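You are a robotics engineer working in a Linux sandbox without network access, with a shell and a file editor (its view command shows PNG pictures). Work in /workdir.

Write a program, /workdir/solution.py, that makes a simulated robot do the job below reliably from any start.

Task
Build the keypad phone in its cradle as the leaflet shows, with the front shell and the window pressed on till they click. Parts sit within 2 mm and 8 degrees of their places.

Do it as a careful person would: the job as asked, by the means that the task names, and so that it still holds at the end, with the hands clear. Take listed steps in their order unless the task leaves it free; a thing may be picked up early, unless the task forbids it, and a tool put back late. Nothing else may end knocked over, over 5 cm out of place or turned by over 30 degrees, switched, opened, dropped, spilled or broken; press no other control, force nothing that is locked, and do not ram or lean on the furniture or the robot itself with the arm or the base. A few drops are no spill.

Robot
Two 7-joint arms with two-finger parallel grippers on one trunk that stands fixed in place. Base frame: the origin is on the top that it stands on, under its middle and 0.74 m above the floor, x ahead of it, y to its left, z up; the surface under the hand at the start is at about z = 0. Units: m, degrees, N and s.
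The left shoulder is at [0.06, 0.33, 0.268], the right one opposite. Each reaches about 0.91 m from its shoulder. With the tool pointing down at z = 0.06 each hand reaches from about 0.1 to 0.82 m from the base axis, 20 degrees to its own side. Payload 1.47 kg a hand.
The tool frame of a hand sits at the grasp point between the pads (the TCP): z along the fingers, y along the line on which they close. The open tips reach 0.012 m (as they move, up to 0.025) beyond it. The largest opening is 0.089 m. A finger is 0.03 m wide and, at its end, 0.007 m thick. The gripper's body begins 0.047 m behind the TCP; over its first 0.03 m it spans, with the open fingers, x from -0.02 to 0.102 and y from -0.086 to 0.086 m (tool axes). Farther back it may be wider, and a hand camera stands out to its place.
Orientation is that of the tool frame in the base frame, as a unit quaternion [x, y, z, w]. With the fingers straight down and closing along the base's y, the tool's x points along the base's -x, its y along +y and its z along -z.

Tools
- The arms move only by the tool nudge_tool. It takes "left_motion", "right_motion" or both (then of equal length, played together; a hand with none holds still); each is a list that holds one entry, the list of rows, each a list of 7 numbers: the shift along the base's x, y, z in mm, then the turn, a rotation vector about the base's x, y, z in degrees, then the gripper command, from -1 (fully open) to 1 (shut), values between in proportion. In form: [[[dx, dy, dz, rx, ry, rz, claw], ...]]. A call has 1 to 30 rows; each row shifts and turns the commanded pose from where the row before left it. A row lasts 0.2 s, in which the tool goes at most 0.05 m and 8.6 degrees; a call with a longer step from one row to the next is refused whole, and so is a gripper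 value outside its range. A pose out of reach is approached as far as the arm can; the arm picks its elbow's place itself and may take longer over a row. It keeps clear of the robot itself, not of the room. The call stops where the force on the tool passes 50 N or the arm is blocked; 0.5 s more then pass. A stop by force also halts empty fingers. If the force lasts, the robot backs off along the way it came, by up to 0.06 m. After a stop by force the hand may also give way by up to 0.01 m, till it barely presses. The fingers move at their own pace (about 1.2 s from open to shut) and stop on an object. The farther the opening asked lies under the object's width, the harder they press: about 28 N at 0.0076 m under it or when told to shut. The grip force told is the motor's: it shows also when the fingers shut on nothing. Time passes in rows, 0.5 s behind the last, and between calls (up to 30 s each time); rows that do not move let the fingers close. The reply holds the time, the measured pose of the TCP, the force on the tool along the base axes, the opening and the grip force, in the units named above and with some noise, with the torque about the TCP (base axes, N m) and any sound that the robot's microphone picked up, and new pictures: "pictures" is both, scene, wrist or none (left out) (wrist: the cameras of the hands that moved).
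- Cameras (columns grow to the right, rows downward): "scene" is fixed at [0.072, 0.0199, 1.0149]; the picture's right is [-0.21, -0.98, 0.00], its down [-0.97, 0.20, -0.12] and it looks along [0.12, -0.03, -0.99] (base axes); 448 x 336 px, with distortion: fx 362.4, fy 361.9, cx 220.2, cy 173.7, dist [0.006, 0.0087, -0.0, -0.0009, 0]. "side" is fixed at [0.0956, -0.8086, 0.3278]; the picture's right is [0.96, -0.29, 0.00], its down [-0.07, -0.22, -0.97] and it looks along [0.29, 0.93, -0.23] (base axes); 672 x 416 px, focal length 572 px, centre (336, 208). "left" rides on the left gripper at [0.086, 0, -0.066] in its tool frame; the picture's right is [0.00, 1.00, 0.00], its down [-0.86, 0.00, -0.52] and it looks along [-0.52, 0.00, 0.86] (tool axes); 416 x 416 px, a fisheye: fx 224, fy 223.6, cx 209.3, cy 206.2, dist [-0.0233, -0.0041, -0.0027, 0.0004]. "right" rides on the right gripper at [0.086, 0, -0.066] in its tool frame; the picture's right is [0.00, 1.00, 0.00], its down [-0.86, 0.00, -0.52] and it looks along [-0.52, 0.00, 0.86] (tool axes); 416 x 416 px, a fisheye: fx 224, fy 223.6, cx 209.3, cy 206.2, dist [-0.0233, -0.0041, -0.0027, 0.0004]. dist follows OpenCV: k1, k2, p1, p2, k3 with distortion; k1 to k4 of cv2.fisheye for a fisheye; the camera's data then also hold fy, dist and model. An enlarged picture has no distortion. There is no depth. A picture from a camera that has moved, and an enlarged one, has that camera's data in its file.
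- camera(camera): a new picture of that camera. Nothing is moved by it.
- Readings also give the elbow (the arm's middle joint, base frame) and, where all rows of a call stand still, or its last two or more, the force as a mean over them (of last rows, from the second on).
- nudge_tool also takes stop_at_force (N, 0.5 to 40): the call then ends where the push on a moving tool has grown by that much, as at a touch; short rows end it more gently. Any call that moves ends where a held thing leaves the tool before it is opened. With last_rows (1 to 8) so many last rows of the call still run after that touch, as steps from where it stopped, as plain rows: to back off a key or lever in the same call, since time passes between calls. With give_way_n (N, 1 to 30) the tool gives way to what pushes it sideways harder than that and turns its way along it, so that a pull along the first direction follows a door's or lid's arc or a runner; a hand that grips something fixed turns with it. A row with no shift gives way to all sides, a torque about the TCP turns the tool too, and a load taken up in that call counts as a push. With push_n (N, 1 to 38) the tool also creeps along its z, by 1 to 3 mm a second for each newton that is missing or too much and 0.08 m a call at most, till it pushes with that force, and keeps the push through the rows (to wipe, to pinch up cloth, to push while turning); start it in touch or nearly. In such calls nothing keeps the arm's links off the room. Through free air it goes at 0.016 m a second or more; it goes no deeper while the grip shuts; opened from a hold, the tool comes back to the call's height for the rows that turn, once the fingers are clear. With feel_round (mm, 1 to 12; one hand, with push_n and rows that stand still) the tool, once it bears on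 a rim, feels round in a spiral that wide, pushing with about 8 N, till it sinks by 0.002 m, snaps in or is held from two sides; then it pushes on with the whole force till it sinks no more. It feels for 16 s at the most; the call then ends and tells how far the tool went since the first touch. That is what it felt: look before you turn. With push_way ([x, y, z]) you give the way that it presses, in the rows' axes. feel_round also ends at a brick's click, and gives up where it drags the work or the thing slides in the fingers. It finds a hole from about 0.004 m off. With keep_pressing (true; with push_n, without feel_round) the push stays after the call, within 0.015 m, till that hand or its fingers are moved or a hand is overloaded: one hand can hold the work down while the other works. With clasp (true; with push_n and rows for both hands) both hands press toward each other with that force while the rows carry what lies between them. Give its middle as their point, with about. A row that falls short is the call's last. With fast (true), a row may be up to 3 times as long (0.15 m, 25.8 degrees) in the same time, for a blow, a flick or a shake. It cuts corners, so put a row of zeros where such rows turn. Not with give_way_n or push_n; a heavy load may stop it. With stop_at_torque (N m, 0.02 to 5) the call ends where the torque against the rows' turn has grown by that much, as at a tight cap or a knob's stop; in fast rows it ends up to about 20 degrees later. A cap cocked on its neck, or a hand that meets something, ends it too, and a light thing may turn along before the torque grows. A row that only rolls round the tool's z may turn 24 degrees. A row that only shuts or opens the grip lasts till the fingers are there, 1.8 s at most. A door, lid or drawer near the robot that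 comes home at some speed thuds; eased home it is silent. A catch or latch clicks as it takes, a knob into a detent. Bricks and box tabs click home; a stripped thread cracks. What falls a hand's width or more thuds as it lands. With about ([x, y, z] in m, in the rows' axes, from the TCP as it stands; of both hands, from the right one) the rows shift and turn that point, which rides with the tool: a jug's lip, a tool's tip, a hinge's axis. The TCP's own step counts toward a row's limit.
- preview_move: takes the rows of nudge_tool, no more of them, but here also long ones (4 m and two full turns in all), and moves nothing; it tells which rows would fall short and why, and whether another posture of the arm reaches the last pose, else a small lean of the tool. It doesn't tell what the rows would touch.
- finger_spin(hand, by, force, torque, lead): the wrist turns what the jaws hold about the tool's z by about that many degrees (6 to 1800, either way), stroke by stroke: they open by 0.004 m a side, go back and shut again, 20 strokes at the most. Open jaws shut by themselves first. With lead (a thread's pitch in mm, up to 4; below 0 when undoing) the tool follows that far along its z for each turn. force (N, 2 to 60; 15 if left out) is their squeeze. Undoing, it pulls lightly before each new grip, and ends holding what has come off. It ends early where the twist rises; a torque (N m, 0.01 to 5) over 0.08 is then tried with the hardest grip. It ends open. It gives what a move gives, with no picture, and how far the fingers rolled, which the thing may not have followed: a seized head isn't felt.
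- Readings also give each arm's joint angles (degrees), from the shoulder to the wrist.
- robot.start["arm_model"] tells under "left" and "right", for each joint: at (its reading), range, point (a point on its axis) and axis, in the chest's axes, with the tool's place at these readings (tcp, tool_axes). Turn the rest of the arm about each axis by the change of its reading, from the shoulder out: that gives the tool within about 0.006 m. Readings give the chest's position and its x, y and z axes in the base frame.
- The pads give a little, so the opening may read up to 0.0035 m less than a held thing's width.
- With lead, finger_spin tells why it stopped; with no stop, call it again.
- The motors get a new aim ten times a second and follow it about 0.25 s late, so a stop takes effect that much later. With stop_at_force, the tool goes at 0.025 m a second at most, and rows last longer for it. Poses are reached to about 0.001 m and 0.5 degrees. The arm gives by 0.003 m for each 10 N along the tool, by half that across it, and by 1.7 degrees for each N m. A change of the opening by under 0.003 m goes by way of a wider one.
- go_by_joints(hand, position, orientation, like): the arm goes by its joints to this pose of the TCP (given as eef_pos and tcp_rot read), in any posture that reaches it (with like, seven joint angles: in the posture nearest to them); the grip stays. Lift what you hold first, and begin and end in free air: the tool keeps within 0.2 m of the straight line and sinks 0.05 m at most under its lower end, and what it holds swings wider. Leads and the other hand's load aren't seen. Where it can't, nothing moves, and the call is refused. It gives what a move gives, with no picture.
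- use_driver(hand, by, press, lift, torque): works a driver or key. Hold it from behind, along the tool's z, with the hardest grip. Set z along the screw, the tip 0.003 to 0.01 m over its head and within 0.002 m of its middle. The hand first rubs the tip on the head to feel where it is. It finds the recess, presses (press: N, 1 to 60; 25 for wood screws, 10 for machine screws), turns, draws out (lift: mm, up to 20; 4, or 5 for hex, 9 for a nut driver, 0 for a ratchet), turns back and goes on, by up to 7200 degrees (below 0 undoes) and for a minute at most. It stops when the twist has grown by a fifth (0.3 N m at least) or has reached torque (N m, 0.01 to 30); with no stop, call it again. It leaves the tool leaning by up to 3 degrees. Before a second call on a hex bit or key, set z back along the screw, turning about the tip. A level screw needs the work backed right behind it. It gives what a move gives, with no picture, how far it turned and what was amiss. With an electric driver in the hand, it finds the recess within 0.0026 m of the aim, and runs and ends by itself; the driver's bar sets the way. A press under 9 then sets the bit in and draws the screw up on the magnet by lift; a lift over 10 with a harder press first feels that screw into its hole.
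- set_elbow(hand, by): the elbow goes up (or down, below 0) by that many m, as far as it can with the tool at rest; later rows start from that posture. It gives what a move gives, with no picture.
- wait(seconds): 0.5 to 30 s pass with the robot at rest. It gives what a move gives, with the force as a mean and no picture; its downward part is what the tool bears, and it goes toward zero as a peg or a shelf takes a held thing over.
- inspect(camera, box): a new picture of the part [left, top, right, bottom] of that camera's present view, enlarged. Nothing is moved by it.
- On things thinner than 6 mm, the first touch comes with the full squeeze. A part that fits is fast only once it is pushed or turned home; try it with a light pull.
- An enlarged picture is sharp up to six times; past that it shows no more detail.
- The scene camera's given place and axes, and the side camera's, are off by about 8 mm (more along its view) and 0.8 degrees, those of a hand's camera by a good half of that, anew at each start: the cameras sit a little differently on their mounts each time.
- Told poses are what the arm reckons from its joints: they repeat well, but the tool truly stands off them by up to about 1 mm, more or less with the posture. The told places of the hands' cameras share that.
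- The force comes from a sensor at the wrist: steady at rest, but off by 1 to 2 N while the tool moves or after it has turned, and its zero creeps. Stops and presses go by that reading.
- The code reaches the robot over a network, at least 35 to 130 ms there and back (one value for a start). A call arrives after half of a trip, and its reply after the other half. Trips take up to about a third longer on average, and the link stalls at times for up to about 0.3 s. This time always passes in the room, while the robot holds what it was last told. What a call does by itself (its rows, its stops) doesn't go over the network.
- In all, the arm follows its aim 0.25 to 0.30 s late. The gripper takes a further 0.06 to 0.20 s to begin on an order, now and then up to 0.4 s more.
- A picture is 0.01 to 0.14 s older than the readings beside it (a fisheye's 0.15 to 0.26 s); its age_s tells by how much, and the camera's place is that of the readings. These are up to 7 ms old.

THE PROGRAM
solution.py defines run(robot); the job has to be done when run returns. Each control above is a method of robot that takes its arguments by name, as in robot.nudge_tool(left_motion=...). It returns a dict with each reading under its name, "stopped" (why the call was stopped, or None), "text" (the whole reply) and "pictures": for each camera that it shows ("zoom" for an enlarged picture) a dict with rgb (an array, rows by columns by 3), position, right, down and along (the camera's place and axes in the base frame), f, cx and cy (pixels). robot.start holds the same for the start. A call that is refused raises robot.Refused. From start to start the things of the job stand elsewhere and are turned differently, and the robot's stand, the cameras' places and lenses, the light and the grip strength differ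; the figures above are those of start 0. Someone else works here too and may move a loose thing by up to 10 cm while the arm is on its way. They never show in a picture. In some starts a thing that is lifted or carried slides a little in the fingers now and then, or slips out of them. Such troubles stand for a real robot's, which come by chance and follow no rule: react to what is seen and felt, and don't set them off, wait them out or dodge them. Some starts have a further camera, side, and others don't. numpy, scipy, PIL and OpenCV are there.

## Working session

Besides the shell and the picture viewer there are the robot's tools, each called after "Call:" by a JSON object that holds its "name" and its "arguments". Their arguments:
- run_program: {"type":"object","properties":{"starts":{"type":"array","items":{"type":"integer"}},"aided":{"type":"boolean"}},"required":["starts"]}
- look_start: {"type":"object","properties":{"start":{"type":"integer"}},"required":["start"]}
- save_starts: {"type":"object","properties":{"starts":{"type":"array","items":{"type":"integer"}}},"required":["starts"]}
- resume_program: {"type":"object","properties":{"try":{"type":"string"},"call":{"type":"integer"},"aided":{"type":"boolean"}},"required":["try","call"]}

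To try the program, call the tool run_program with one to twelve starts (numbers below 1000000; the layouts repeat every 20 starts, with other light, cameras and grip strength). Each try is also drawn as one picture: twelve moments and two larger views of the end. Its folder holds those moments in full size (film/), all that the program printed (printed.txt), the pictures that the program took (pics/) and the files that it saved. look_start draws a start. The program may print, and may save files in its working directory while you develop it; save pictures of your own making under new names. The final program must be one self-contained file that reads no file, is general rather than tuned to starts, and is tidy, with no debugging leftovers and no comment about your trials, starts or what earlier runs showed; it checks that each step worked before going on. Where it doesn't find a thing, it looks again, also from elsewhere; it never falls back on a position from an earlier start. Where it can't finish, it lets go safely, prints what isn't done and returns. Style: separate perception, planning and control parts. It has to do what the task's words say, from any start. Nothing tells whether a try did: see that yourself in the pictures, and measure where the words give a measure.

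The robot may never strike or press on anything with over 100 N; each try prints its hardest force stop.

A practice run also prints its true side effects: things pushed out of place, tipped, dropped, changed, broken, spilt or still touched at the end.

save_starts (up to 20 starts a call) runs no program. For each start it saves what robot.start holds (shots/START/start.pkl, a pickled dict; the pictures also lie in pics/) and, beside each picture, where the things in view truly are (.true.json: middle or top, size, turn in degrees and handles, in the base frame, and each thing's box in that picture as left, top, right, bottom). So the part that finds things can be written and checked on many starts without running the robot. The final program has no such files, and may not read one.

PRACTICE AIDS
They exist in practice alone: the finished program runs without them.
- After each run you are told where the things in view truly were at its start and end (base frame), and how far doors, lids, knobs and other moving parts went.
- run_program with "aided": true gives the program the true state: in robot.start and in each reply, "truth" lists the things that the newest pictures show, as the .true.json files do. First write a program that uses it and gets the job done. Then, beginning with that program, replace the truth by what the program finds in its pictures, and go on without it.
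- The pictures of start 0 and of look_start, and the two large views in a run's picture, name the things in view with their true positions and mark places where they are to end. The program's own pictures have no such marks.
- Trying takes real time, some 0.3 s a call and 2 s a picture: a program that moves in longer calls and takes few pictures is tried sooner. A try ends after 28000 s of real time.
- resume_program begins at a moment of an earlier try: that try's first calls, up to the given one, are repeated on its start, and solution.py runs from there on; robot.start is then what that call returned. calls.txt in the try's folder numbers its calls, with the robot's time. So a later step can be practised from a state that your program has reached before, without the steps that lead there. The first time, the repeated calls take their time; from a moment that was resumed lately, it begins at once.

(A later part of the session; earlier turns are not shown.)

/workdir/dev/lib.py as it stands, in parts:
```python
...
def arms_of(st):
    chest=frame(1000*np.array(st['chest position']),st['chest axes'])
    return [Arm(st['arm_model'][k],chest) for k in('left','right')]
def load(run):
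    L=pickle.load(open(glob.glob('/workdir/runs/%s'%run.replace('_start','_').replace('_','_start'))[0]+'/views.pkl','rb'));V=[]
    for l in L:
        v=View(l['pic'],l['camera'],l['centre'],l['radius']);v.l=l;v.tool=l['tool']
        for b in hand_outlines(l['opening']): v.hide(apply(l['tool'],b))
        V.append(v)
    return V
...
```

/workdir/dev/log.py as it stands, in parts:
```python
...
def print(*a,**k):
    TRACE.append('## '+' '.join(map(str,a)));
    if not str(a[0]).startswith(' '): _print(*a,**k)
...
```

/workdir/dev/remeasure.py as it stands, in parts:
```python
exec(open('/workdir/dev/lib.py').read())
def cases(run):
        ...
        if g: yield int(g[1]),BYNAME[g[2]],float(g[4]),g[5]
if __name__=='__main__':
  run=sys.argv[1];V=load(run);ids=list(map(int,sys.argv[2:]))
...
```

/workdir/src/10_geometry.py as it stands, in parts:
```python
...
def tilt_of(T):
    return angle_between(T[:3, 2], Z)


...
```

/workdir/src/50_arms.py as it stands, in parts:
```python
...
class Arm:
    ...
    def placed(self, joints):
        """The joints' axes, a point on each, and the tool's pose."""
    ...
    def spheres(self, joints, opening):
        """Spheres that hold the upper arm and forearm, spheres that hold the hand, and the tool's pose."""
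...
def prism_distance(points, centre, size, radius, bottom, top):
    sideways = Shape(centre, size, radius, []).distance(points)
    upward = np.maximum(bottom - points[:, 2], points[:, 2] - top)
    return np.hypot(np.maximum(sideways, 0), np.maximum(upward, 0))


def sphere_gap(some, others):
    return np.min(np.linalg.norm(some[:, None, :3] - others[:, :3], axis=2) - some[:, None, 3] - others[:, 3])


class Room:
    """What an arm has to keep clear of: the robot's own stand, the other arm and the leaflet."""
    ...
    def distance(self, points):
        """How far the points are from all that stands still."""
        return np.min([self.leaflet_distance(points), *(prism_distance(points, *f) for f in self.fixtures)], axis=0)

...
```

Call:
{"name": "run_program", "arguments": {"starts": [20,21,22]}}

```text
start 20: the program ran to its end; ended at 786 s after 511 calls; force stops 0; side effects: none; picture: runs/020_start20/film.png
truly, at the start (base frame, m): antenna block middle [0.173, 0.205, 0.008], turned -176.0 degrees; loudspeaker middle [0.439, 0.012, 0.003], turned 139.0 degrees; camera module middle [0.416, 0.05, 0.003], turned -154.0 degrees; vibration motor middle [0.365, 0.181, 0.003], turned 127.0 degrees; grey battery middle [0.296, 0.31, 0.006], turned -142.0 degrees; main board middle [0.293, 0.21, 0.013], turned -87.0 degrees; key mat middle [0.21, -0.256, 0.015], turned -105.0 degrees; small display middle [0.233, -0.174, 0.014], turned -105.0 degrees; earpiece middle [0.405, -0.031, 0.002], turned -145.0 degrees; front shell middle [0.341, -0.25, 0.011], turned -105.0 degrees; display window middle [0.293, -0.196, 0.013], turned -105.0 degrees; leaflet middle [0.58, 0.022, 0.133], turned -86.0 degrees; parts board middle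 [0.245, 0.208, 0.006], turned -87.0 degrees; parts board middle [0.281, -0.234, 0.006], turned -105.0 degrees; back shell middle [0.293, 0.02, 0.018], turned -90.0 degrees; connector bracket middle [0.365, -0.449, 0.007], turned -90.0 degrees
truly, at the end (base frame, m): antenna block middle [0.173, 0.205, 0.008], turned -176.0 degrees; loudspeaker middle [0.439, 0.012, 0.003], turned 139.0 degrees; camera module middle [0.416, 0.05, 0.003], turned -154.0 degrees; vibration motor middle [0.365, 0.181, 0.003], turned 127.0 degrees; grey battery middle [0.296, 0.31, 0.006], turned -142.0 degrees; main board middle [0.293, 0.21, 0.013], turned -87.0 degrees; key mat middle [0.21, -0.256, 0.015], turned -105.0 degrees; small display middle [0.233, -0.174, 0.014], turned -105.0 degrees; earpiece middle [0.405, -0.031, 0.002], turned -145.0 degrees; front shell middle [0.341, -0.25, 0.011], turned -105.0 degrees; display window middle [0.293, -0.196, 0.013], turned -105.0 degrees; parts board middle [0.245, 0.208, 0.006], turned -87.0 degrees; back shell middle [0.293, 0.02, 0.018], turned -90.0 degrees; leaflet middle [0.58, 0.022, 0.133], turned -86.0 degrees
left [  86. -176.  297.] go_by_joints was refused: it found no way there; nothing moved || left hand would fall short: row 3, 4 (row 3: the arm would meet the other arm; short by 0.006 m and 1.0 degrees; no clear posture reaches the last pose from here; it does with the tool turned by [6.0, 14.0, 1.0] degrees about the base axes)
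left [ 110. -116.   62.] go_by_joints was refused: it found no way there; nothing moved || left hand would fall short: row 3, 4 (row 3: the arm would meet the other arm; short by 0.003 m and 3.0 degrees; no clear posture reaches the last pose from here; it does with the tool turned by [-12.0, -9.0, -3.0] degrees about the base axes)
left [  42. -106.  122.] go_by_joints was refused: it found no way there; nothing moved || left hand would fall short: row 3, 4 (row 3: the arm would meet the other arm; short by 0.006 m and 0.0 degrees; no clear posture reaches the last pose from here; it does with the tool turned by [-10.0, -11.0, -3.0] degrees about the base axes)
left 208 15
right [106. 165.  69.] go_by_joints was refused: it found no way there; nothing moved || right hand would fall short: row 3, 4 (row 3: the arm would meet the other arm; short by 0.003 m and 3.0 degrees; no clear posture reaches the last pose from here; it does with the tool turned by [8.0, 12.0, -2.0] degrees about the base axes)
right [ 76. 198.  61.] go_by_joints was refused: it found no way there; nothing moved || right hand would fall short: row 4 (row 4: the arm would meet the other arm; short by 0.005 m and 1.0 degrees; no clear posture reaches the last pose from here; it does with the tool turned by [-1.0, 15.0, 2.0] degrees about the base axes)
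right [ 88. 186.  69.] go_by_joints was refused: it found no way there; nothing moved || every row is in reach
right 452 27

start 21: the program ran to its end; ended at 800 s after 514 calls; force stops 0; side effects: none; picture: runs/020_start21/film.png
truly, at the start (base frame, m): antenna block middle [0.277, 0.154, 0.008], turned -112.0 degrees; loudspeaker middle [0.303, -0.171, 0.003], turned 43.0 degrees; camera module middle [0.389, -0.054, 0.003], turned 100.0 degrees; vibration motor middle [0.32, 0.148, 0.008], turned -41.0 degrees; grey battery middle [0.188, 0.224, 0.003], turned 58.0 degrees; main board middle [0.389, 0.13, 0.013], turned -95.0 degrees; key mat middle [0.341, -0.337, 0.015], turned -97.0 degrees; small display middle [0.352, -0.253, 0.014], turned -97.0 degrees; front shell middle [0.47, -0.313, 0.011], turned -97.0 degrees; display window middle [0.414, -0.266, 0.013], turned -97.0 degrees; parts board middle [0.408, -0.306, 0.006], turned -97.0 degrees; leaflet middle [0.55, 0.04, 0.133], turned -91.0 degrees; parts board middle [0.341, 0.134, 0.006], turned -95.0 degrees; back shell middle [0.293, -0.08, 0.018], turned -90.0 degrees; connector bracket middle [0.365, -0.549, 0.007], turned -90.0 degrees; new battery middle [0.365, -0.617, 0.014], turned -90.0 degrees
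truly, at the end (base frame, m): antenna block middle [0.277, 0.154, 0.008], turned -112.0 degrees; loudspeaker middle [0.303, -0.171, 0.003], turned 43.0 degrees; camera module middle [0.389, -0.054, 0.003], turned 100.0 degrees; vibration motor middle [0.32, 0.148, 0.008], turned -41.0 degrees; grey battery middle [0.188, 0.224, 0.003], turned 58.0 degrees; main board middle [0.389, 0.13, 0.013], turned -95.0 degrees; key mat middle [0.341, -0.337, 0.015], turned -97.0 degrees; small display middle [0.352, -0.253, 0.014], turned -97.0 degrees; earpiece middle [0.292, 0.003, 0.002], turned -114.0 degrees; front shell middle [0.47, -0.313, 0.011], turned -97.0 degrees; display window middle [0.414, -0.266, 0.013], turned -97.0 degrees; parts board middle [0.341, 0.134, 0.006], turned -95.0 degrees; back shell middle [0.293, -0.08, 0.018], turned -90.0 degrees; leaflet middle [0.55, 0.04, 0.133], turned -91.0 degrees
left [  72. -147.   63.] go_by_joints was refused: it found no way there; nothing moved || left hand would fall short: row 4 (row 4: the arm would meet the other arm; short by 0.004 m and 0.0 degrees; no clear posture reaches the last pose from here; it does with the tool turned by [-7.0, -13.0, 0.0] degrees about the base axes)
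left [ 202. -246.   68.] go_by_joints was refused: it found no way there; nothing moved || left hand would fall short: row 2, 3, 4 (row 2: the arm would meet the robot's body; short by 0.002 m and 5.0 degrees; no clear posture reaches the last pose from here; it does with the tool turned by [-15.0, 1.0, 0.0] degrees about the base axes)
left [ 102. -202.   65.] go_by_joints was refused: it found no way there; nothing moved || left hand would fall short: row 2, 3, 4 (row 2: the arm would meet the other arm; short by 0.006 m and 2.0 degrees; no clear posture reaches the last pose from here; it does with the tool turned by [-4.0, 14.0, -3.0] degrees about the base axes)
left 242 20
right [143. 203. 278.] go_by_joints was refused: it found no way there; nothing moved || right hand would fall short: row 4 (row 4: the arm would meet the other arm; short by 0.005 m and 0.0 degrees; no clear posture reaches the last pose from here; it does with the tool turned by [8.0, 12.0, 2.0] degrees about the base axes)
right [111. 194.  71.] go_by_joints was refused: it found no way there; nothing moved || right hand would fall short: row 3, 4 (row 3: the arm would meet the other arm; short by 0.004 m and 1.0 degrees; no clear posture reaches the last pose from here; it does with the tool turned by [0.0, 15.0, 3.0] degrees about the base axes)
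right [157. 234.  77.] go_by_joints was refused: it found no way there; nothing moved || right hand would fall short: row 4 (row 4: the arm would meet the other arm; short by 0.004 m and 0.0 degrees; no clear posture reaches the last pose from here; it does with the tool turned by [9.0, 10.0, 8.0] degrees about the base axes)
right 460 18

start 22: the program ran to its end; ended at 809 s after 527 calls; force stops 0; side effects: none; picture: runs/020_start22/film.png
truly, at the start (base frame, m): antenna block middle [0.212, 0.087, 0.003], turned 8.0 degrees; loudspeaker middle [0.415, 0.213, 0.003], turned 120.0 degrees; camera module middle [0.311, 0.231, 0.003], turned -140.0 degrees; vibration motor middle [0.348, 0.01, 0.003], turned -134.0 degrees; grey battery middle [0.219, 0.152, 0.003], turned 95.0 degrees; main board middle [0.292, 0.37, 0.013], turned -78.0 degrees; key mat middle [0.258, -0.193, 0.015], turned -65.0 degrees; small display middle [0.222, -0.116, 0.014], turned -65.0 degrees; earpiece middle [0.233, 0.04, 0.002], turned 60.0 degrees; front shell middle [0.355, -0.105, 0.011], turned -65.0 degrees; display window middle [0.282, -0.094, 0.013], turned -65.0 degrees; leaflet middle [0.559, 0.106, 0.133], turned -85.0 degrees; parts board middle [0.297, -0.131, 0.006], turned -65.0 degrees; back shell middle [0.293, 0.12, 0.018], turned -90.0 degrees; parts board middle [0.245, 0.36, 0.006], turned -78.0 degrees; connector bracket middle [0.365, -0.349, 0.007], turned -90.0 degrees
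truly, at the end (base frame, m): antenna block middle [0.212, 0.087, 0.003], turned 8.0 degrees; loudspeaker middle [0.415, 0.213, 0.003], turned 120.0 degrees; camera module middle [0.311, 0.231, 0.003], turned -140.0 degrees; vibration motor middle [0.348, 0.01, 0.003], turned -134.0 degrees; grey battery middle [0.219, 0.152, 0.003], turned 95.0 degrees; main board middle [0.292, 0.37, 0.013], turned -78.0 degrees; key mat middle [0.258, -0.193, 0.015], turned -65.0 degrees; small display middle [0.222, -0.116, 0.014], turned -65.0 degrees; earpiece middle [0.233, 0.04, 0.002], turned 60.0 degrees; front shell middle [0.355, -0.105, 0.011], turned -65.0 degrees; display window middle [0.282, -0.094, 0.013], turned -65.0 degrees; back shell middle [0.293, 0.12, 0.018], turned -90.0 degrees; parts board middle [0.245, 0.36, 0.006], turned -78.0 degrees; parts board middle [0.297, -0.131, 0.006], turned -65.0 degrees
left [ 104. -143.   79.] go_by_joints was refused: it found no way there; nothing moved || left hand would fall short: row 4 (row 4: the arm would meet the other arm; short by 0.002 m and 3.0 degrees; no clear posture reaches the last pose from here; it does with the tool turned by [2.0, -15.0, 0.0] degrees about the base axes)
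left [ 175. -359.   63.] go_by_joints was refused: it found no way there; nothing moved || left hand would fall short: row 4 (row 4: the arm would meet the robot's body; short by 0.005 m and 0.0 degrees; no clear posture reaches the last pose from here; it does with the tool turned by [8.0, -13.0, 0.0] degrees about the base axes)
left [ 216. -243.   64.] go_by_joints was refused: it found no way there; nothing moved || left hand would fall short: row 4 (row 4: the arm would meet the robot's body; short by 0.004 m and 1.0 degrees; no clear posture reaches the last pose from here; it does with the tool turned by [-14.0, -6.0, 0.0] degrees about the base axes)
left 213 14
right [155. 208. 102.] go_by_joints was refused: it found no way there; nothing moved || right hand would fall short: row 1, 2, 3, 4 (row 1: the arm would meet the other arm; short by 0.004 m and 1.0 degrees; no clear posture reaches the last pose from here; it does with the tool turned by [-7.0, 13.0, 0.0] degrees about the base axes)
right [ 53. 112. 120.] go_by_joints was refused: it found no way there; nothing moved || right hand would fall short: row 3, 4 (row 3: the arm would meet the other arm; short by 0.006 m and 0.0 degrees; no clear posture reaches the last pose from here; it does with the tool turned by [2.0, 15.0, -3.0] degrees about the base axes)
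right [ 70. 117. 115.] go_by_joints was refused: it found no way there; nothing moved || right hand would fall short: row 2, 3, 4 (row 2: the arm would meet the other arm; short by 0.003 m and 2.0 degrees; no clear posture reaches the last pose from here; it does with the tool turned by [1.0, 15.0, -3.0] degrees about the base axes)
right 478 18
```

```bash
cd /workdir && cat > dev/m_ref.py <<'EOF'
exec(open('/workdir/dev/lib.py').read())
rows=[]
for s in (20,21,22):
    out,st=pickle.load(open(f'runs/020_start{s}/ref.pkl','rb'))
    arms=arms_of(st);room=Room(arms)
    for o in out:
        if o['why'] and not o.get('small'): continue
        arm=arms[o['side']=='right'];oth=arms[o['side']!='right']
        links,hand,tool=arm.spheres(o['j'],40);mv=np.r_[links,hand]
        ol,oh,_=oth.spheres(o['other'],40)
        why='ok' if not o['why'] else 'arm' if 'other arm' in o['preview'] else 'body' if 'body' in o['preview'] else o['preview'][:80]
        rows.append(dict(why=why,mv=mv,oth=np.r_[ol,oh],sh=oth.shoulder,o=o,arm=arm,room=room,tool=tool,s=s,pts=arm.placed(o['j'])[1],ax=arm.placed(o['j'])[0],opts=oth.placed(o['other'])[1]))
if __name__=='__main__':
  import collections;print(collections.Counter(r['why'] for r in rows))
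  print(rows[0]['opts'],rows[0]['o']['other'],rows[0]['oth'][:12])
  def feats(r):
    mv=r['mv'];sh=r['sh']
    f={}
    for i,p in enumerate(mv):
        f['sh',i]=np.linalg.norm(p[:3]-sh)
        f['col',i]=np.hypot(np.linalg.norm(p[:2]-sh[:2]),max(p[2]-150,0))
        f['post',i]=min(prism_distance(p[None,:3],*x)[0] for x in Room.CAMERA_STAND)
        for k in range(1,12): f['o%d'%k,i]=np.linalg.norm(p[:3]-r['oth'][k,:3])
    return f
  F=[feats(r) for r in rows];keys=list(F[0]);A=np.array([[f[k] for k in keys] for f in F]);ok=np.array([r['why']=='ok' for r in rows])
  mn=A[ok].min(0)
  for n in ('sh','col','post','o2','o4'): print(n,[int(mn[keys.index((n,i))]) for i in range(24)])
  for r,a in zip(rows,A):
    if r['why']!='ok':
        d=a-mn;k=np.argsort(d)[:3]
        print(r['why'][:12],r['o']['side'][0],r['tool'][:3,3].round(),'t%d'%(180-tilt_of(r['tool'])),r['o']['j'].round(),[(keys[i],int(a[i]),int(d[i])) for i in k])
EOF
python3 dev/m_ref.py | tr -s ' ' | sed "s/[']//g" | cut -c1-190
```

```text
Counter({ok: 1166, arm: 79, every row is in reach: 17, body: 16})
[[ 59.93 -330.01 268.1 ]
 [ 59.93 -330.01 268.1 ]
 [-120.39 -324.6 499.04]
 [ -79.03 -325.23 531.31]
 [ 182.94 -328.79 765.21]
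 [ 182.94 -328.79 765.21]
 [ 259.33 -329.76 668.44]] [ -1.7 -38. 0.7 99. 0.6 118.8 88.9] [[ 59.93 -330.01 268.1 100. ]
 [ 14.85 -328.66 325.84 95. ]
 [ -30.23 -327.31 383.57 85. ]
 [ -75.31 -325.95 441.31 85. ]
 [-120.39 -324.6 499.04 85. ]
 [ -79.03 -325.23 531.31 95. ]
 [-116.62 -323.96 599.16 70. ]
 [ -56.71 -324.93 632.37 70. ]
 [ 3.21 -325.89 665.58 70. ]
 [ 63.12 -326.86 698.79 70. ]
 [ 123.03 -327.82 732. 66. ]
 [ 182.94 -328.79 765.21 62. ]]
sh [659, 592, 526, 462, 402, 382, 385, 325, 270, 223, 189, 168, 122, 135, 141, 123, 136, 146, 127, 133, 157, 149, 148, 156]
col [670, 608, 548, 492, 441, 409, 433, 377, 327, 284, 253, 222, 90, 94, 108, 100, 113, 118, 84, 115, 135, 167, 191, 211]
post [317, 259, 209, 175, 160, 140, 141, 117, 95, 75, 70, 66, 29, 36, 52, 48, 45, 45, 29, 50, 67, 75, 64, 61]
o2 [671, 604, 539, 476, 417, 413, 395, 346, 305, 271, 248, 221, 177, 162, 159, 167, 155, 153, 128, 159, 174, 185, 193, 178]
o4 [713, 650, 589, 532, 478, 467, 440, 405, 361, 313, 267, 233, 270, 246, 231, 263, 234, 213, 194, 215, 229, 218, 208, 206]
arm l [ 86. -176. 297.] t3 [ 64. 8. 26. 96. -6. 79. 160.] [((sh, 0), 660, 0), ((col, 0), 670, 0), ((post, 0), 317, 0)]
arm l [ 110. -116. 62.] t13 [ 58. 20. 30. 123. -24. 52. -38.] [((sh, 0), 660, 0), ((col, 0), 670, 0), ((post, 0), 317, 0)]
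arm l [ 42. -106. 122.] t15 [ 63. 14. 30. 118. -6. 65. 12.] [((o1, 23), 165, -2), ((o2, 23), 176, -2), ((sh, 0), 660, 0)]
body l [ 220. -314. 63.] t0 [ 76. 49. 0. 73. 0. 59. -77.] [((col, 19), 111, -4), ((sh, 0), 660, 0), ((col, 0), 670, 0)]
body l [ 213. -249. 66.] t3 [ 76. 37. -2. 91. 4. 54. -75.] [((sh, 0), 660, 0), ((col, 0), 670, 0), ((post, 0), 317, 0)]
arm l [ 122. -174. 86.] t2 [ 58. 21. 27. 116. -15. 47. -75.] [((sh, 0), 660, 0), ((col, 0), 670, 0), ((post, 0), 317, 0)]
arm l [ 51. -148. 120.] t19 [ 70. 15. 15. 118. 18. 56. -98.] [((sh, 0), 660, 0), ((col, 0), 670, 0), ((post, 0), 317, 0)]
arm l [ 101. -209. 345.] t10 [80. 14. 1. 81. 10. 87. 28.] [((o2, 16), 150, -5), ((o2, 15), 161, -5), ((o1, 16), 130, -4)]
arm l [ 137. -190. 140.] t30 [ 69. 25. 2. 100. 28. 71. -128.] [((sh, 0), 660, 0), ((col, 0), 670, 0), ((post, 0), 317, 0)]
every row is l [ 76. -145. 90.] t8 [ 75. 15. 11. 122. 5. 48. 93.] [((sh, 0), 660, 0), ((col, 0), 670, 0), ((post, 0), 317, 0)]
every row is l [ 156. -161. 97.] t16 [ 56. 16. 29. 124. -35. 42. 97.] [((sh, 0), 660, 0), ((col, 0), 670, 0), ((post, 0), 317, 0)]
body l [ 92. -177. 73.] t9 [ 84. 18. 0. 123. 15. 37. -25.] [((col, 18), 80, -3), ((col, 19), 115, 0), ((sh, 0), 660, 0)]
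arm l [ 41. -140. 120.] t0 [ 65. 10. 28. 126. -6. 46. 37.] [((sh, 0), 660, 0), ((col, 0), 670, 0), ((post, 0), 317, 0)]
every row is l [ 117. -191. 62.] t6 [ 73. 22. 10. 120. 2. 35. 55.] [((sh, 0), 660, 0), ((col, 0), 670, 0), ((post, 0), 317, 0)]
arm l [ 137. -140. 120.] t14 [ 56. 21. 30. 109. -17. 68. 169.] [((o1, 23), 167, 0), ((sh, 0), 660, 0), ((col, 0), 670, 0)]
arm r [106. 165. 69.] t9 [ 81. 21. 0. 117. 10. 47. 19.] [((sh, 0), 660, 0), ((col, 0), 670, 0), ((post, 0), 317, 0)]
arm r [ 76. 198. 61.] t13 [ 58. 24. 28. 122. 1. 30. -56.] [((col, 19), 110, -4), ((sh, 0), 660, 0), ((col, 0), 670, 0)]
every row is r [ 88. 186. 69.] t8 [ 59. 21. 27. 123. -5. 33. -57.] [((sh, 0), 660, 0), ((col, 0), 670, 0), ((post, 0), 317, 0)]
arm r [ 73. 166. 75.] t12 [ 78. 20. 6. 117. 12. 48. 88.] [((sh, 0), 660, 0), ((col, 0), 670, 0), ((post, 0), 317, 0)]
arm r [100. 132. 120.] t14 [ 62. 15. 30. 118. -22. 60. -39.] [((o1, 23), 165, -2), ((o2, 23), 176, -1), ((sh, 0), 660, 0)]
every row is r [ 93. 135. 102.] t9 [ 60. 15. 30. 122. -19. 53. -8.] [((sh, 0), 660, 0), ((col, 0), 670, 0), ((post, 0), 317, 0)]
arm r [ 95. 109. 152.] t1 [ 56. 0. 30. 130. -1. 50. -19.] [((sh, 0), 660, 0), ((col, 0), 670, 0), ((post, 0), 317, 0)]
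arm r [113. 173. 71.] t0 [ 55. 23. 30. 119. -17. 42. -137.] [((sh, 0), 660, 0), ((col, 0), 670, 0), ((post, 0), 317, 0)]
arm r [ 40. 152. 85.] t0 [ 62. 17. 31. 124. -13. 42. -113.] [((sh, 0), 660, 0), ((col, 0), 670, 0), ((post, 0), 317, 0)]
arm r [ 55. 209. 63.] t15 [ 60. 23. 30. 125. -32. 22. -151.] [((sh, 0), 660, 0), ((col, 0), 670, 0), ((post, 0), 317, 0)]
arm r [ 72. 195. 62.] t11 [ 57. 23. 32. 125. -29. 27. -128.] [((sh, 0), 659, 0), ((col, 0), 670, 0), ((post, 0), 317, 0)]
every row is r [187. 210. 95.] t2 [ 62. 26. 18. 107. -13. 49. -53.] [((sh, 0), 660, 0), ((col, 0), 670, 0), ((post, 0), 317, 0)]
every row is r [170. 196. 58.] t1 [ 66. 27. 12. 111. -7. 44. -32.] [((sh, 0), 660, 0), ((col, 0), 670, 0), ((post, 0), 317, 0)]
arm r [ 73. 190. 74.] t13 [ 78. 22. 6. 116. 16. 44. 88.] [((sh, 0), 660, 0), ((col, 0), 670, 0), ((post, 0), 317, 0)]
arm r [ 32. 161. 67.] t4 [ 62. 19. 30. 125. -9. 36. 61.] [((sh, 0), 660, 0), ((col, 0), 670, 0), ((post, 0), 317, 0)]
arm r [ 84. 167. 78.] t9 [ 60. 17. 25. 126. 2. 34. 44.] [((sh, 0), 660, 0), ((col, 0), 670, 0), ((post, 0), 317, 0)]
arm r [ 93. 154. 114.] t13 [ 82. 6. 3. 134. 14. 29. -28.] [((sh, 0), 660, 0), ((col, 0), 670, 0), ((post, 0), 317, 0)]
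arm r [118. 219. 344.] t6 [69. 11. 19. 86. -8. 79. 18.] [((o2, 13), 155, -7), ((o2, 14), 153, -5), ((o2, 12), 171, -5)]
arm r [ 78. 187. 68.] t13 [ 71. 18. 15. 128. 6. 24. 44.] [((sh, 0), 660, 0), ((col, 0), 670, 0), ((post, 0), 317, 0)]
arm r [ 91. 196. 73.] t21 [ 69. 19. 13. 124. 30. 29. -61.] [((col, 18), 80, -3), ((sh, 0), 660, 0), ((col, 0), 670, 0)]
arm r [185. 178. 63.] t14 [ 70. 25. 11. 114. -26. 46. -13.] [((sh, 23), 155, 0), ((sh, 0), 660, 0), ((col, 0), 670, 0)]
every row is r [ 87. 139. 70.] t8 [ 71. 18. 15. 121. -1. 48. 46.] [((sh, 0), 660, 0), ((col, 0), 670, 0), ((post, 0), 317, 0)]
arm r [ 56. 153. 92.] t0 [ 62. 16. 30. 124. -11. 43. 25.] [((sh, 0), 660, 0), ((col, 0), 670, 0), ((post, 0), 317, 0)]
body r [189. 222. 76.] t0 [ 75. 29. 2. 104. -1. 47. -77.] [((sh, 0), 660, 0), ((col, 0), 670, 0), ((post, 0), 317, 0)]
every row is r [ 10. 153. 63.] t0 [ 66. 20. 30. 124. -16. 39. 129.] [((sh, 0), 660, 0), ((col, 0), 670, 0), ((post, 0), 317, 0)]
arm r [162. 183. 59.] t14 [ 70. 22. 12. 120. -32. 36. -65.] [((sh, 0), 660, 0), ((col, 0), 670, 0), ((post, 0), 317, 0)]
arm r [203. 223. 114.] t21 [ 60. 24. 23. 110. -41. 46. 39.] [((o1, 23), 164, -3), ((sh, 21), 149, 0), ((sh, 0), 660, 0)]
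arm l [ 72. -147. 63.] t14 [ 84. 21. 0. 118. 16. 51. 44.] [((sh, 0), 660, 0), ((col, 0), 670, 0), ((post, 0), 317, 0)]
body l [ 202. -246. 68.] t0 [ 76. 34. -0. 97. 0. 49. -64.] [((col, 19), 111, -3), ((col, 18), 81, -2), ((sh, 0), 660, 0)]
arm l [ 102. -202. 65.] t9 [ 64. 22. 21. 123. -17. 28. -156.] [((sh, 0), 660, 0), ((col, 0), 670, 0), ((o1, 0), 661, 0)]
arm l [ 100. -145. 114.] t13 [ 57. 6. 26. 135. 11. 30. -26.] [((sh, 0), 660, 0), ((col, 0), 670, 0), ((o1, 0), 661, 0)]
body l [ 146. -195. 63.] t0 [ 81. 25. 0. 113. -0. 42. -21.] [((col, 19), 110, -4), ((sh, 0), 660, 0), ((col, 0), 670, 0)]
arm l [ 127. -138. 120.] t14 [ 77. 7. -0. 129. 21. 42. -66.] [((sh, 0), 660, 0), ((col, 0), 670, 0), ((o1, 0), 661, 0)]
arm l [ 44. -166. 66.] t4 [ 61. 21. 30. 123. -10. 38. -58.] [((o9, 0), 783, 0), ((o10, 0), 805, 0), ((sh, 0), 660, 0)]
arm l [ 10. -145. 75.] t14 [ 62. 18. 30. 125. 9. 41. 78.] [((sh, 0), 660, 0), ((col, 0), 670, 0), ((o1, 0), 661, 0)]
arm l [ 102. -162. 161.] t2 [ 57. 9. 28. 119. -3. 52. 87.] [((sh, 0), 660, 0), ((col, 0), 670, 0), ((o9, 0), 783, 0)]
arm l [ 76. -161. 75.] t0 [ 59. 19. 30. 123. -15. 41. 152.] [((sh, 0), 660, 0), ((col, 0), 670, 0), ((o9, 0), 783, 0)]
arm l [ 76. -203. 74.] t26 [ 81. 22. 0. 118. 41. 41. -84.] [((col, 19), 112, -3), ((sh, 18), 124, -3), ((col, 18), 84, 0)]
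arm l [ 127. -158. 64.] t6 [ 65. 21. 20. 119. -18. 45. 93.] [((sh, 0), 660, 0), ((col, 0), 670, 0), ((o9, 0), 783, 0)]
body l [ 84. -219. 67.] t29 [ 59. 23. 27. 126. -78. 18. 79.] [((col, 18), 79, -4), ((col, 19), 111, -3), ((sh, 18), 123, -3)]
arm l [ 84. -190. 114.] t25 [ 84. 11. -0. 129. 42. 29. -103.] [((sh, 0), 660, 0), ((col, 0), 670, 0), ((o9, 0), 783, 0)]
body l [ 184. -239. 63.] t11 [ 75. 33. -1. 101. 16. 47. -92.] [((sh, 0), 660, 0), ((col, 0), 670, 0), ((o9, 0), 783, 0)]
arm l [ 152. -202. 120.] t29 [ 70. 19. 0. 114. 40. 50. -110.] [((sh, 0), 660, 0), ((col, 0), 670, 0), ((o9, 0), 783, 0)]
arm l [ 139. -157. 158.] t26 [ 61. 9. 30. 122. -39. 54. 123.] [((sh, 0), 660, 0), ((col, 0), 670, 0), ((o9, 0), 783, 0)]
arm l [ 76. -156. 60.] t0 [ 63. 20. 26. 123. -15. 40. -67.] [((sh, 0), 660, 0), ((col, 0), 670, 0), ((o9, 0), 783, 0)]
arm l [ 132. -186. 264.] t5 [ 70. 8. 16. 101. -8. 70. -108.] [((sh, 13), 132, -3), ((sh, 14), 140, -1), ((o8, 0), 766, 0)]
arm l [ 155. -159. 91.] t16 [ 59. 19. 27. 120. -34. 49. -56.] [((o8, 0), 766, 0), ((o7, 0), 755, 0), ((o6, 0), 750, 0)]
arm r [143. 203. 278.] t8 [ 67. 6. 16. 104. -4. 62. 28.] [((sh, 13), 132, -3), ((post, 0), 317, 0), ((col, 0), 670, 0)]
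arm r [111. 194. 71.] t14 [ 57. 22. 30. 123. -40. 33. -105.] [((post, 0), 317, 0), ((sh, 0), 660, 0), ((col, 0), 670, 0)]
arm r [157. 234. 77.] t30 [ 53. 25. 30. 120. -73. 28. 93.] [((post, 0), 317, 0), ((sh, 0), 660, 0), ((col, 0), 670, 0)]
arm r [ 42. 168. 345.] t15 [ 57. -8. 30. 109. 13. 66. 143.] [((post, 0), 317, 0), ((sh, 0), 660, 0), ((col, 0), 670, 0)]
arm r [127. 185. 120.] t15 [ 55. 13. 30. 126. -28. 34. -121.] [((post, 0), 317, 0), ((sh, 0), 660, 0), ((col, 0), 670, 0)]
arm r [129. 188. 254.] t19 [ 82. -4. 0. 123. 2. 41. 42.] [((post, 0), 317, 0), ((sh, 0), 660, 0), ((col, 0), 670, 0)]
arm r [139. 170. 234.] t0 [ 77. 7. 4. 108. -0. 65. 54.] [((post, 0), 317, 0), ((sh, 0), 660, 0), ((col, 0), 670, 0)]
every row is r [196. 273. 63.] t14 [ 74. 35. 0. 98. 20. 41. -77.] [((post, 0), 317, 0), ((sh, 0), 660, 0), ((col, 0), 670, 0)]
arm r [ 73. 168. 120.] t15 [ 64. 13. 30. 124. -30. 44. -87.] [((post, 0), 317, 0), ((sh, 0), 660, 0), ((col, 0), 670, 0)]
arm r [188. 172. 153.] t4 [ 75. 12. -0. 116. 3. 49. -66.] [((post, 0), 317, 0), ((sh, 0), 660, 0), ((col, 0), 670, 0)]
arm r [187. 170. 164.] t4 [ 68. 10. 7. 116. 2. 50. -72.] [((post, 0), 317, 0), ((sh, 0), 660, 0), ((col, 0), 670, 0)]
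every row is r [ 14. 152. 63.] t0 [ 66. 20. 30. 125. -16. 39. 93.] [((post, 0), 317, 0), ((sh, 0), 660, 0), ((col, 0), 670, 0)]
arm r [149. 156. 71.] t13 [ 66. 22. 19. 117. -25. 51. -51.] [((post, 0), 317, 0), ((sh, 0), 660, 0), ((col, 0), 670, 0)]
arm r [ 64. 168. 334.] t6 [73. 10. 20. 87. -6. 90. 93.] [((o2, 14), 151, -7), ((o3, 14), 186, -4), ((o2, 13), 159, -2)]
arm r [ 81. 180. 336.] t6 [ 71. 12. 20. 84. -7. 90. 112.] [((sh, 0), 660, 0), ((col, 0), 670, 0), ((post, 0), 317, 0)]
arm r [ 71. 164. 65.] t0 [ 59. 21. 30. 122. -16. 40. -96.] [((post, 0), 317, 0), ((sh, 0), 660, 0), ((col, 0), 670, 0)]
arm r [149. 158. 97.] t9 [ 72. 21. 10. 111. -9. 58. 28.] [((post, 0), 317, 0), ((sh, 0), 660, 0), ((col, 0), 670, 0)]
body r [134. 185. 78.] t3 [ 71. 19. 11. 120. -7. 37. -13.] [((post, 0), 317, 0), ((sh, 0), 660, 0), ((col, 0), 670, 0)]
arm l [ 104. -143. 79.] t25 [ 68. 21. 28. 120. -42. 57. 85.] [((sh, 0), 660, 0), ((col, 0), 670, 0), ((post, 0), 317, 0)]
body l [ 175. -359. 63.] t30 [ 73. 51. 0. 73. 37. 53. -96.] [((col, 16), 109, -4), ((sh, 0), 660, 0), ((col, 0), 670, 0)]
body l [ 216. -243. 64.] t0 [ 75. 35. 0. 97. 0. 49. -81.] [((sh, 0), 660, 0), ((col, 0), 670, 0), ((post, 0), 317, 0)]
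arm l [ 113. -145. 118.] t14 [ 63. 12. 27. 124. -26. 49. 103.] [((sh, 0), 660, 0), ((col, 0), 670, 0), ((post, 0), 317, 0)]
body l [ 193. -214. 63.] t0 [ 76. 29. 0. 106. -0. 45. -61.] [((sh, 0), 660, 0), ((col, 0), 670, 0), ((post, 0), 317, 0)]
arm l [ 119. -160. 204.] t12 [ 64. 5. 15. 116. 13. 58. -128.] [((sh, 0), 660, 0), ((col, 0), 670, 0), ((post, 0), 317, 0)]
arm l [ 136. -168. 96.] t6 [ 72. 20. 11. 113. -8. 54. 90.] [((sh, 0), 660, 0), ((col, 0), 670, 0), ((post, 0), 317, 0)]
every row is l [ 90. -162. 69.] t5 [ 59. 19. 30. 124. -24. 39. -4.] [((sh, 0), 660, 0), ((col, 0), 670, 0), ((post, 0), 317, 0)]
arm l [ 74. -175. 120.] t15 [ 61. 10. 30. 130. -26. 32. -125.] [((sh, 0), 660, 0), ((col, 0), 670, 0), ((post, 0), 317, 0)]
arm l [ 120. -173. 240.] t9 [ 57. 3. 30. 113. -12. 60. 93.] [((sh, 17), 144, -1), ((sh, 0), 660, 0), ((col, 0), 670, 0)]
arm l [ 127. -172. 128.] t1 [ 56. 16. 28. 116. -11. 50. -157.] [((sh, 0), 660, 0), ((col, 0), 670, 0), ((post, 0), 317, 0)]
arm l [ 75. -141. 129.] t1 [ 59. 9. 31. 125. -8. 48. -161.] [((sh, 0), 660, 0), ((col, 0), 670, 0), ((post, 0), 317, 0)]
arm l [ 111. -185. 77.] t15 [ 59. 21. 30. 122. -39. 39. -87.] [((sh, 0), 660, 0), ((col, 0), 670, 0), ((post, 0), 317, 0)]
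body l [ 167. -363. 63.] t30 [ 73. 56. 0. 64. 35. 61. -101.] [((col, 16), 106, -7), ((col, 15), 96, -4), ((col, 19), 114, -1)]
arm r [155. 208. 102.] t17 [ 60. 20. 25. 118. -38. 39. -95.] [((sh, 0), 660, 0), ((col, 0), 670, 0), ((post, 0), 317, 0)]
arm r [ 53. 112. 120.] t14 [ 66. 14. 30. 119. -16. 63. -22.] [((o2, 23), 169, -9), ((o2, 22), 190, -2), ((o1, 23), 167, 0)]
arm r [ 70. 117. 115.] t12 [ 64. 15. 27. 118. -10. 62. -36.] [((o1, 23), 166, 0), ((sh, 0), 660, 0), ((col, 0), 670, 0)]
every row is r [195. 334. 120.] t30 [ 78. 32. 0. 103. 27. 18. -40.] [((sh, 0), 660, 0), ((col, 0), 670, 0), ((post, 0), 317, 0)]
arm r [ 48. 191. 73.] t13 [ 61. 21. 28. 122. 4. 33. -66.] [((sh, 0), 660, 0), ((col, 0), 670, 0), ((post, 0), 317, 0)]
body r [124. 173. 74.] t0 [ 66. 21. 17. 119. -8. 42. -21.] [((col, 18), 83, 0), ((col, 19), 115, 0), ((sh, 0), 660, 0)]
body r [145. 186. 75.] t0 [ 80. 22. 0. 116. -0. 43. -50.] [((col, 19), 115, 0), ((col, 18), 83, 0), ((sh, 0), 660, 0)]
arm r [ 95. 190. 345.] t14 [ 80. 16. 0. 78. 13. 94. -121.] [((sh, 0), 660, 0), ((col, 0), 670, 0), ((o1, 0), 661, 0)]
arm r [ 97. 197. 116.] t24 [ 77. 22. 1. 108. 29. 58. -125.] [((col, 16), 112, -1), ((sh, 0), 660, 0), ((col, 0), 670, 0)]
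arm r [ 65. 145. 67.] t7 [ 62. 19. 31. 124. -25. 44. 2.] [((sh, 0), 660, 0), ((col, 0), 670, 0), ((o9, 0), 783, 0)]
arm r [ 77. 188. 345.] t0 [61. 9. 30. 88. -5. 84. 37.] [((o3, 14), 174, -16), ((o2, 13), 146, -16), ((o2, 12), 162, -14)]
every row is r [135. 163. 65.] t12 [ 56. 21. 30. 123. -36. 42. 103.] [((sh, 0), 660, 0), ((col, 0), 670, 0), ((o9, 0), 783, 0)]
arm r [132. 155. 71.] t7 [ 56. 22. 30. 119. -24. 48. -15.] [((sh, 0), 660, 0), ((col, 0), 670, 0), ((o9, 0), 783, 0)]
arm r [142. 176. 186.] t0 [ 79. 10. 2. 112. -1. 58. -147.] [((sh, 17), 145, 0), ((sh, 0), 660, 0), ((col, 0), 670, 0)]
body r [193. 218. 75.] t0 [ 76. 28. 0. 105. 0. 47. -58.] [((o1, 0), 661, 0), ((o4, 0), 713, 0), ((col, 0), 670, 0)]
every row is r [124. 239. 63.] t29 [ 75. 31. 0. 106. 42. 47. -114.] [((col, 16), 110, -3), ((col, 15), 97, -3), ((col, 19), 113, -2)]
every row is r [190. 313. 76.] t13 [ 74. 44. 0. 81. 17. 54. -73.] [((o1, 0), 661, 0), ((o3, 0), 689, 0), ((o4, 0), 713, 0)]
every row is r [ 69. 155. 63.] t0 [ 59. 20. 30. 124. -16. 39. 19.] [((o1, 0), 661, 0), ((o4, 0), 713, 0), ((col, 0), 670, 0)]
```

```bash
cd /workdir && cat > dev/m_ref2.py <<'EOF'
exec(open('/workdir/dev/m_ref.py').read().split("if __name__")[0])
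from scipy.optimize import minimize
def seg(p,a,b):
    t=np.clip(((p-a)*(b-a)).sum(-1)/((b-a)**2).sum(-1),0,1);return np.linalg.norm(p-a-t[...,None]*(b-a),axis=-1)
ok=np.array([r['why']=='ok' for r in rows]);arm=np.array([r['why']=='arm' for r in rows]);body=np.array([r['why']=='body' for r in rows])
gap=np.array([sphere_gap(r['mv'][4:],r['oth']) for r in rows])
def who(r):
    a,b=r['mv'],r['oth'];d=np.linalg.norm(a[:,None,:3]-b[:,:3],axis=2)-a[:,None,3]-b[:,3];return np.unravel_index(d.argmin(),d.shape)
for side in ('left','right'):
    s=np.array([r['o']['side']==side for r in rows])
    print(side,'arm gaps',[(int(g),*map(int,who(r))) for g,r in sorted(((g,r) for g,r,k in zip(gap,rows,arm&s) if k),key=lambda x:x[0])])
    print('ok gaps',np.percentile(gap[ok&s],[0,1,5,10,20,30]))
fx=np.array([np.min(r['room'].distance(r['mv'][4:,:3])-r['mv'][4:,3]) for r in rows])
print('body',np.sort(fx[body]).round(),np.percentile(fx[ok],[0,1,5,10,20]))
oth=~(ok|arm|body);print('other',np.c_[gap[oth],fx[oth]].round().tolist())
EOF
python3 dev/m_ref2.py
```

```text
left arm gaps [(0, 18, 0), (7, 18, 0), (8, 14, 0), (11, 22, 0), (12, 22, 0), (12, 17, 0), (13, 22, 0), (13, 16, 1), (13, 18, 0), (13, 23, 0), (15, 23, 1), (15, 23, 0), (16, 18, 0), (16, 18, 0), (17, 20, 0), (18, 17, 0), (19, 22, 0), (19, 22, 0), (19, 22, 0), (20, 23, 0), (20, 23, 1), (21, 23, 0), (22, 22, 0), (22, 23, 0), (25, 14, 0), (25, 18, 0), (26, 18, 0), (26, 20, 1), (27, 20, 0), (29, 21, 0), (29, 17, 0), (31, 23, 0), (34, 20, 0), (38, 23, 1)]
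ok gaps [ 3.53  5.48  9.84 13.31 20.19 28.63]
right arm gaps [(0, 23, 0), (1, 22, 0), (3, 18, 0), (3, 23, 0), (4, 18, 0), (6, 18, 0), (8, 22, 0), (9, 18, 0), (10, 13, 0), (10, 21, 0), (11, 12, 0), (13, 22, 0), (13, 17, 0), (14, 22, 0), (15, 23, 1), (16, 23, 0), (16, 13, 0), (16, 22, 0), (16, 23, 0), (16, 23, 1), (17, 22, 0), (17, 23, 1), (17, 17, 0), (18, 18, 0), (18, 23, 0), (18, 13, 1), (18, 14, 0), (20, 22, 0), (21, 14, 1), (21, 16, 1), (21, 18, 0), (21, 23, 0), (23, 20, 0), (23, 20, 0), (24, 22, 0), (24, 20, 0), (26, 21, 0), (26, 22, 0), (26, 14, 1), (26, 23, 1), (27, 23, 1), (28, 22, 0), (39, 21, 0), (40, 21, 0), (42, 12, 1)]
ok gaps [ 0.99  4.33 10.75 16.45 24.88 30.14]
body [ 1.  4.  5.  7.  8. 10. 10. 11. 11. 11. 12. 12. 14. 15. 18. 21.] [-47.36 -13.4   10.45  19.3   29.28]
other [[31.0, 49.0], [39.0, 73.0], [23.0, 41.0], [24.0, 32.0], [26.0, 32.0], [11.0, 11.0], [23.0, 18.0], [22.0, 57.0], [26.0, 12.0], [21.0, 14.0], [27.0, 14.0], [28.0, 14.0], [12.0, 27.0], [25.0, 64.0], [5.0, 5.0], [12.0, 14.0], [26.0, 17.0]]
```

```bash
cd /workdir && cat > dev/m_ref3.py <<'EOF'
exec(open('/workdir/dev/m_ref.py').read().split("if __name__")[0])
from scipy.optimize import minimize
from scipy.special import logsumexp
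rows=[r for r in rows if r['why'] in('ok','arm','body')or 1]
ok=np.array([r['why']=='ok' for r in rows]);kind=np.array([r['why'][:3] for r in rows])
P=np.array([(r['mv'][8:,:3]-r['sh'])*[1,-np.sign(r['sh'][1]),1] for r in rows]);R=rows[0]['mv'][8:,3]   # y toward centre
def gaps(x):
    S=x[:12].reshape(3,4);dr=x[13:]
    g=np.linalg.norm(P[:,:,None]-S[:,:3],axis=3)-S[:,3]-(R+dr)[:,None]
    c=np.hypot(np.linalg.norm(P[...,:2],axis=2),np.maximum(P[...,2],0))-x[12]-R-dr
    return np.concatenate([g.reshape(len(P),-1),c],1)
x0=np.r_[0,0,0,110,-45,0,58,110,-90,0,116,105,70,np.zeros(len(R))]
def loss(x):
    g=-logsumexp(-gaps(x)/1.5,axis=1)*1.5
    return np.sum(np.logaddexp(0,np.where(ok,-g,g)/2.5)*np.where(ok,1,np.where(kind=='eve',0.3,2)))+np.sum((x-x0)[:13]**2)/900+np.sum(x[13:]**2)/W
for W in (0.1,100):
    x=minimize(loss,x0,method='L-BFGS-B').x;g=gaps(x).min(1)
    print(W,x[:13].round(),(R+x[13:]).round(),R)
    for k in('arm','bod','eve'): print(k,np.sort(g[kind==k]).round().astype(int).tolist())
    print('ok',np.sort(g[ok])[:60].round().astype(int).tolist())
EOF
python3 dev/m_ref3.py
```

```text
0.1 [  4.  83. -14.  48. -25.  59.  57.  67. -93.  -3. 115. 101.  66.] [70. 70. 66. 62. 17. 22. 32. 17. 22. 32. 24. 20. 50. 45. 48. 55.] [70. 70. 66. 62. 17. 22. 32. 17. 22. 32. 24. 20. 50. 45. 48. 55.]
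arm [-14, -14, -14, -14, -14, -13, -13, -13, -13, -12, -11, -11, -10, -10, -9, -9, -9, -8, -8, -8, -8, -7, -7, -7, -7, -7, -7, -7, -7, -7, -6, -6, -6, -6, -6, -6, -5, -5, -5, -5, -5, -5, -4, -4, -4, -4, -3, -3, -3, -3, -3, -2, -2, -2, -2, -2, -2, -2, -2, -1, -1, 0, 0, 0, 1, 1, 1, 2, 2, 3, 4, 5, 5, 6, 8, 8, 10, 10, 11]
bod [-14, -10, -9, -7, -6, -5, -4, -4, -3, -3, -2, -2, 0, 0, 4, 7]
eve [-9, -5, -3, -3, -2, -2, -2, -1, 0, 0, 0, 0, 4, 4, 4, 13, 14]
ok [-8, -8, -5, -5, -4, -4, -4, -4, -3, -3, -2, -2, -2, -2, -2, -2, -2, -1, -1, -1, -1, -1, -1, -1, 0, 0, 0, 0, 0, 0, 0, 0, 0, 0, 1, 1, 1, 1, 1, 1, 1, 1, 1, 1, 1, 1, 1, 1, 1, 1, 1, 1, 2, 2, 2, 2, 2, 2, 2, 2]
100 [  2.  86.  -6.  51. -36.  55.  48.  77. -93.  -3. 115. 100.  65.] [70. 70. 66. 62. 26. 20. 36. 13. 23. 28. 25. 22. 47. 45. 40. 46.] [70. 70. 66. 62. 17. 22. 32. 17. 22. 32. 24. 20. 50. 45. 48. 55.]
arm [-18, -17, -16, -15, -13, -12, -11, -11, -11, -10, -10, -10, -10, -9, -9, -9, -9, -9, -9, -8, -8, -8, -8, -7, -7, -7, -6, -6, -6, -6, -6, -6, -5, -5, -5, -5, -5, -5, -5, -5, -5, -4, -4, -4, -4, -4, -3, -3, -3, -3, -3, -3, -3, -2, -2, -2, -2, -2, -1, -1, -1, -1, -1, -1, -1, 0, 0, 0, 0, 1, 1, 1, 2, 3, 3, 4, 6, 6, 8]
bod [-13, -10, -9, -7, -6, -4, -4, -3, -3, -3, -2, -2, 0, 1, 4, 7]
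eve [-9, -4, -3, -3, -2, -2, 0, 0, 0, 0, 1, 1, 1, 4, 6, 10, 10]
ok [-8, -7, -5, -4, -4, -4, -3, -3, -3, -2, -2, -2, -2, -2, -2, -1, -1, -1, -1, 0, 0, 0, 0, 0, 0, 0, 0, 0, 0, 0, 0, 1, 1, 1, 1, 1, 1, 1, 1, 1, 1, 1, 1, 1, 1, 2, 2, 2, 2, 2, 2, 2, 2, 2, 3, 3, 3, 3, 3, 3]
```

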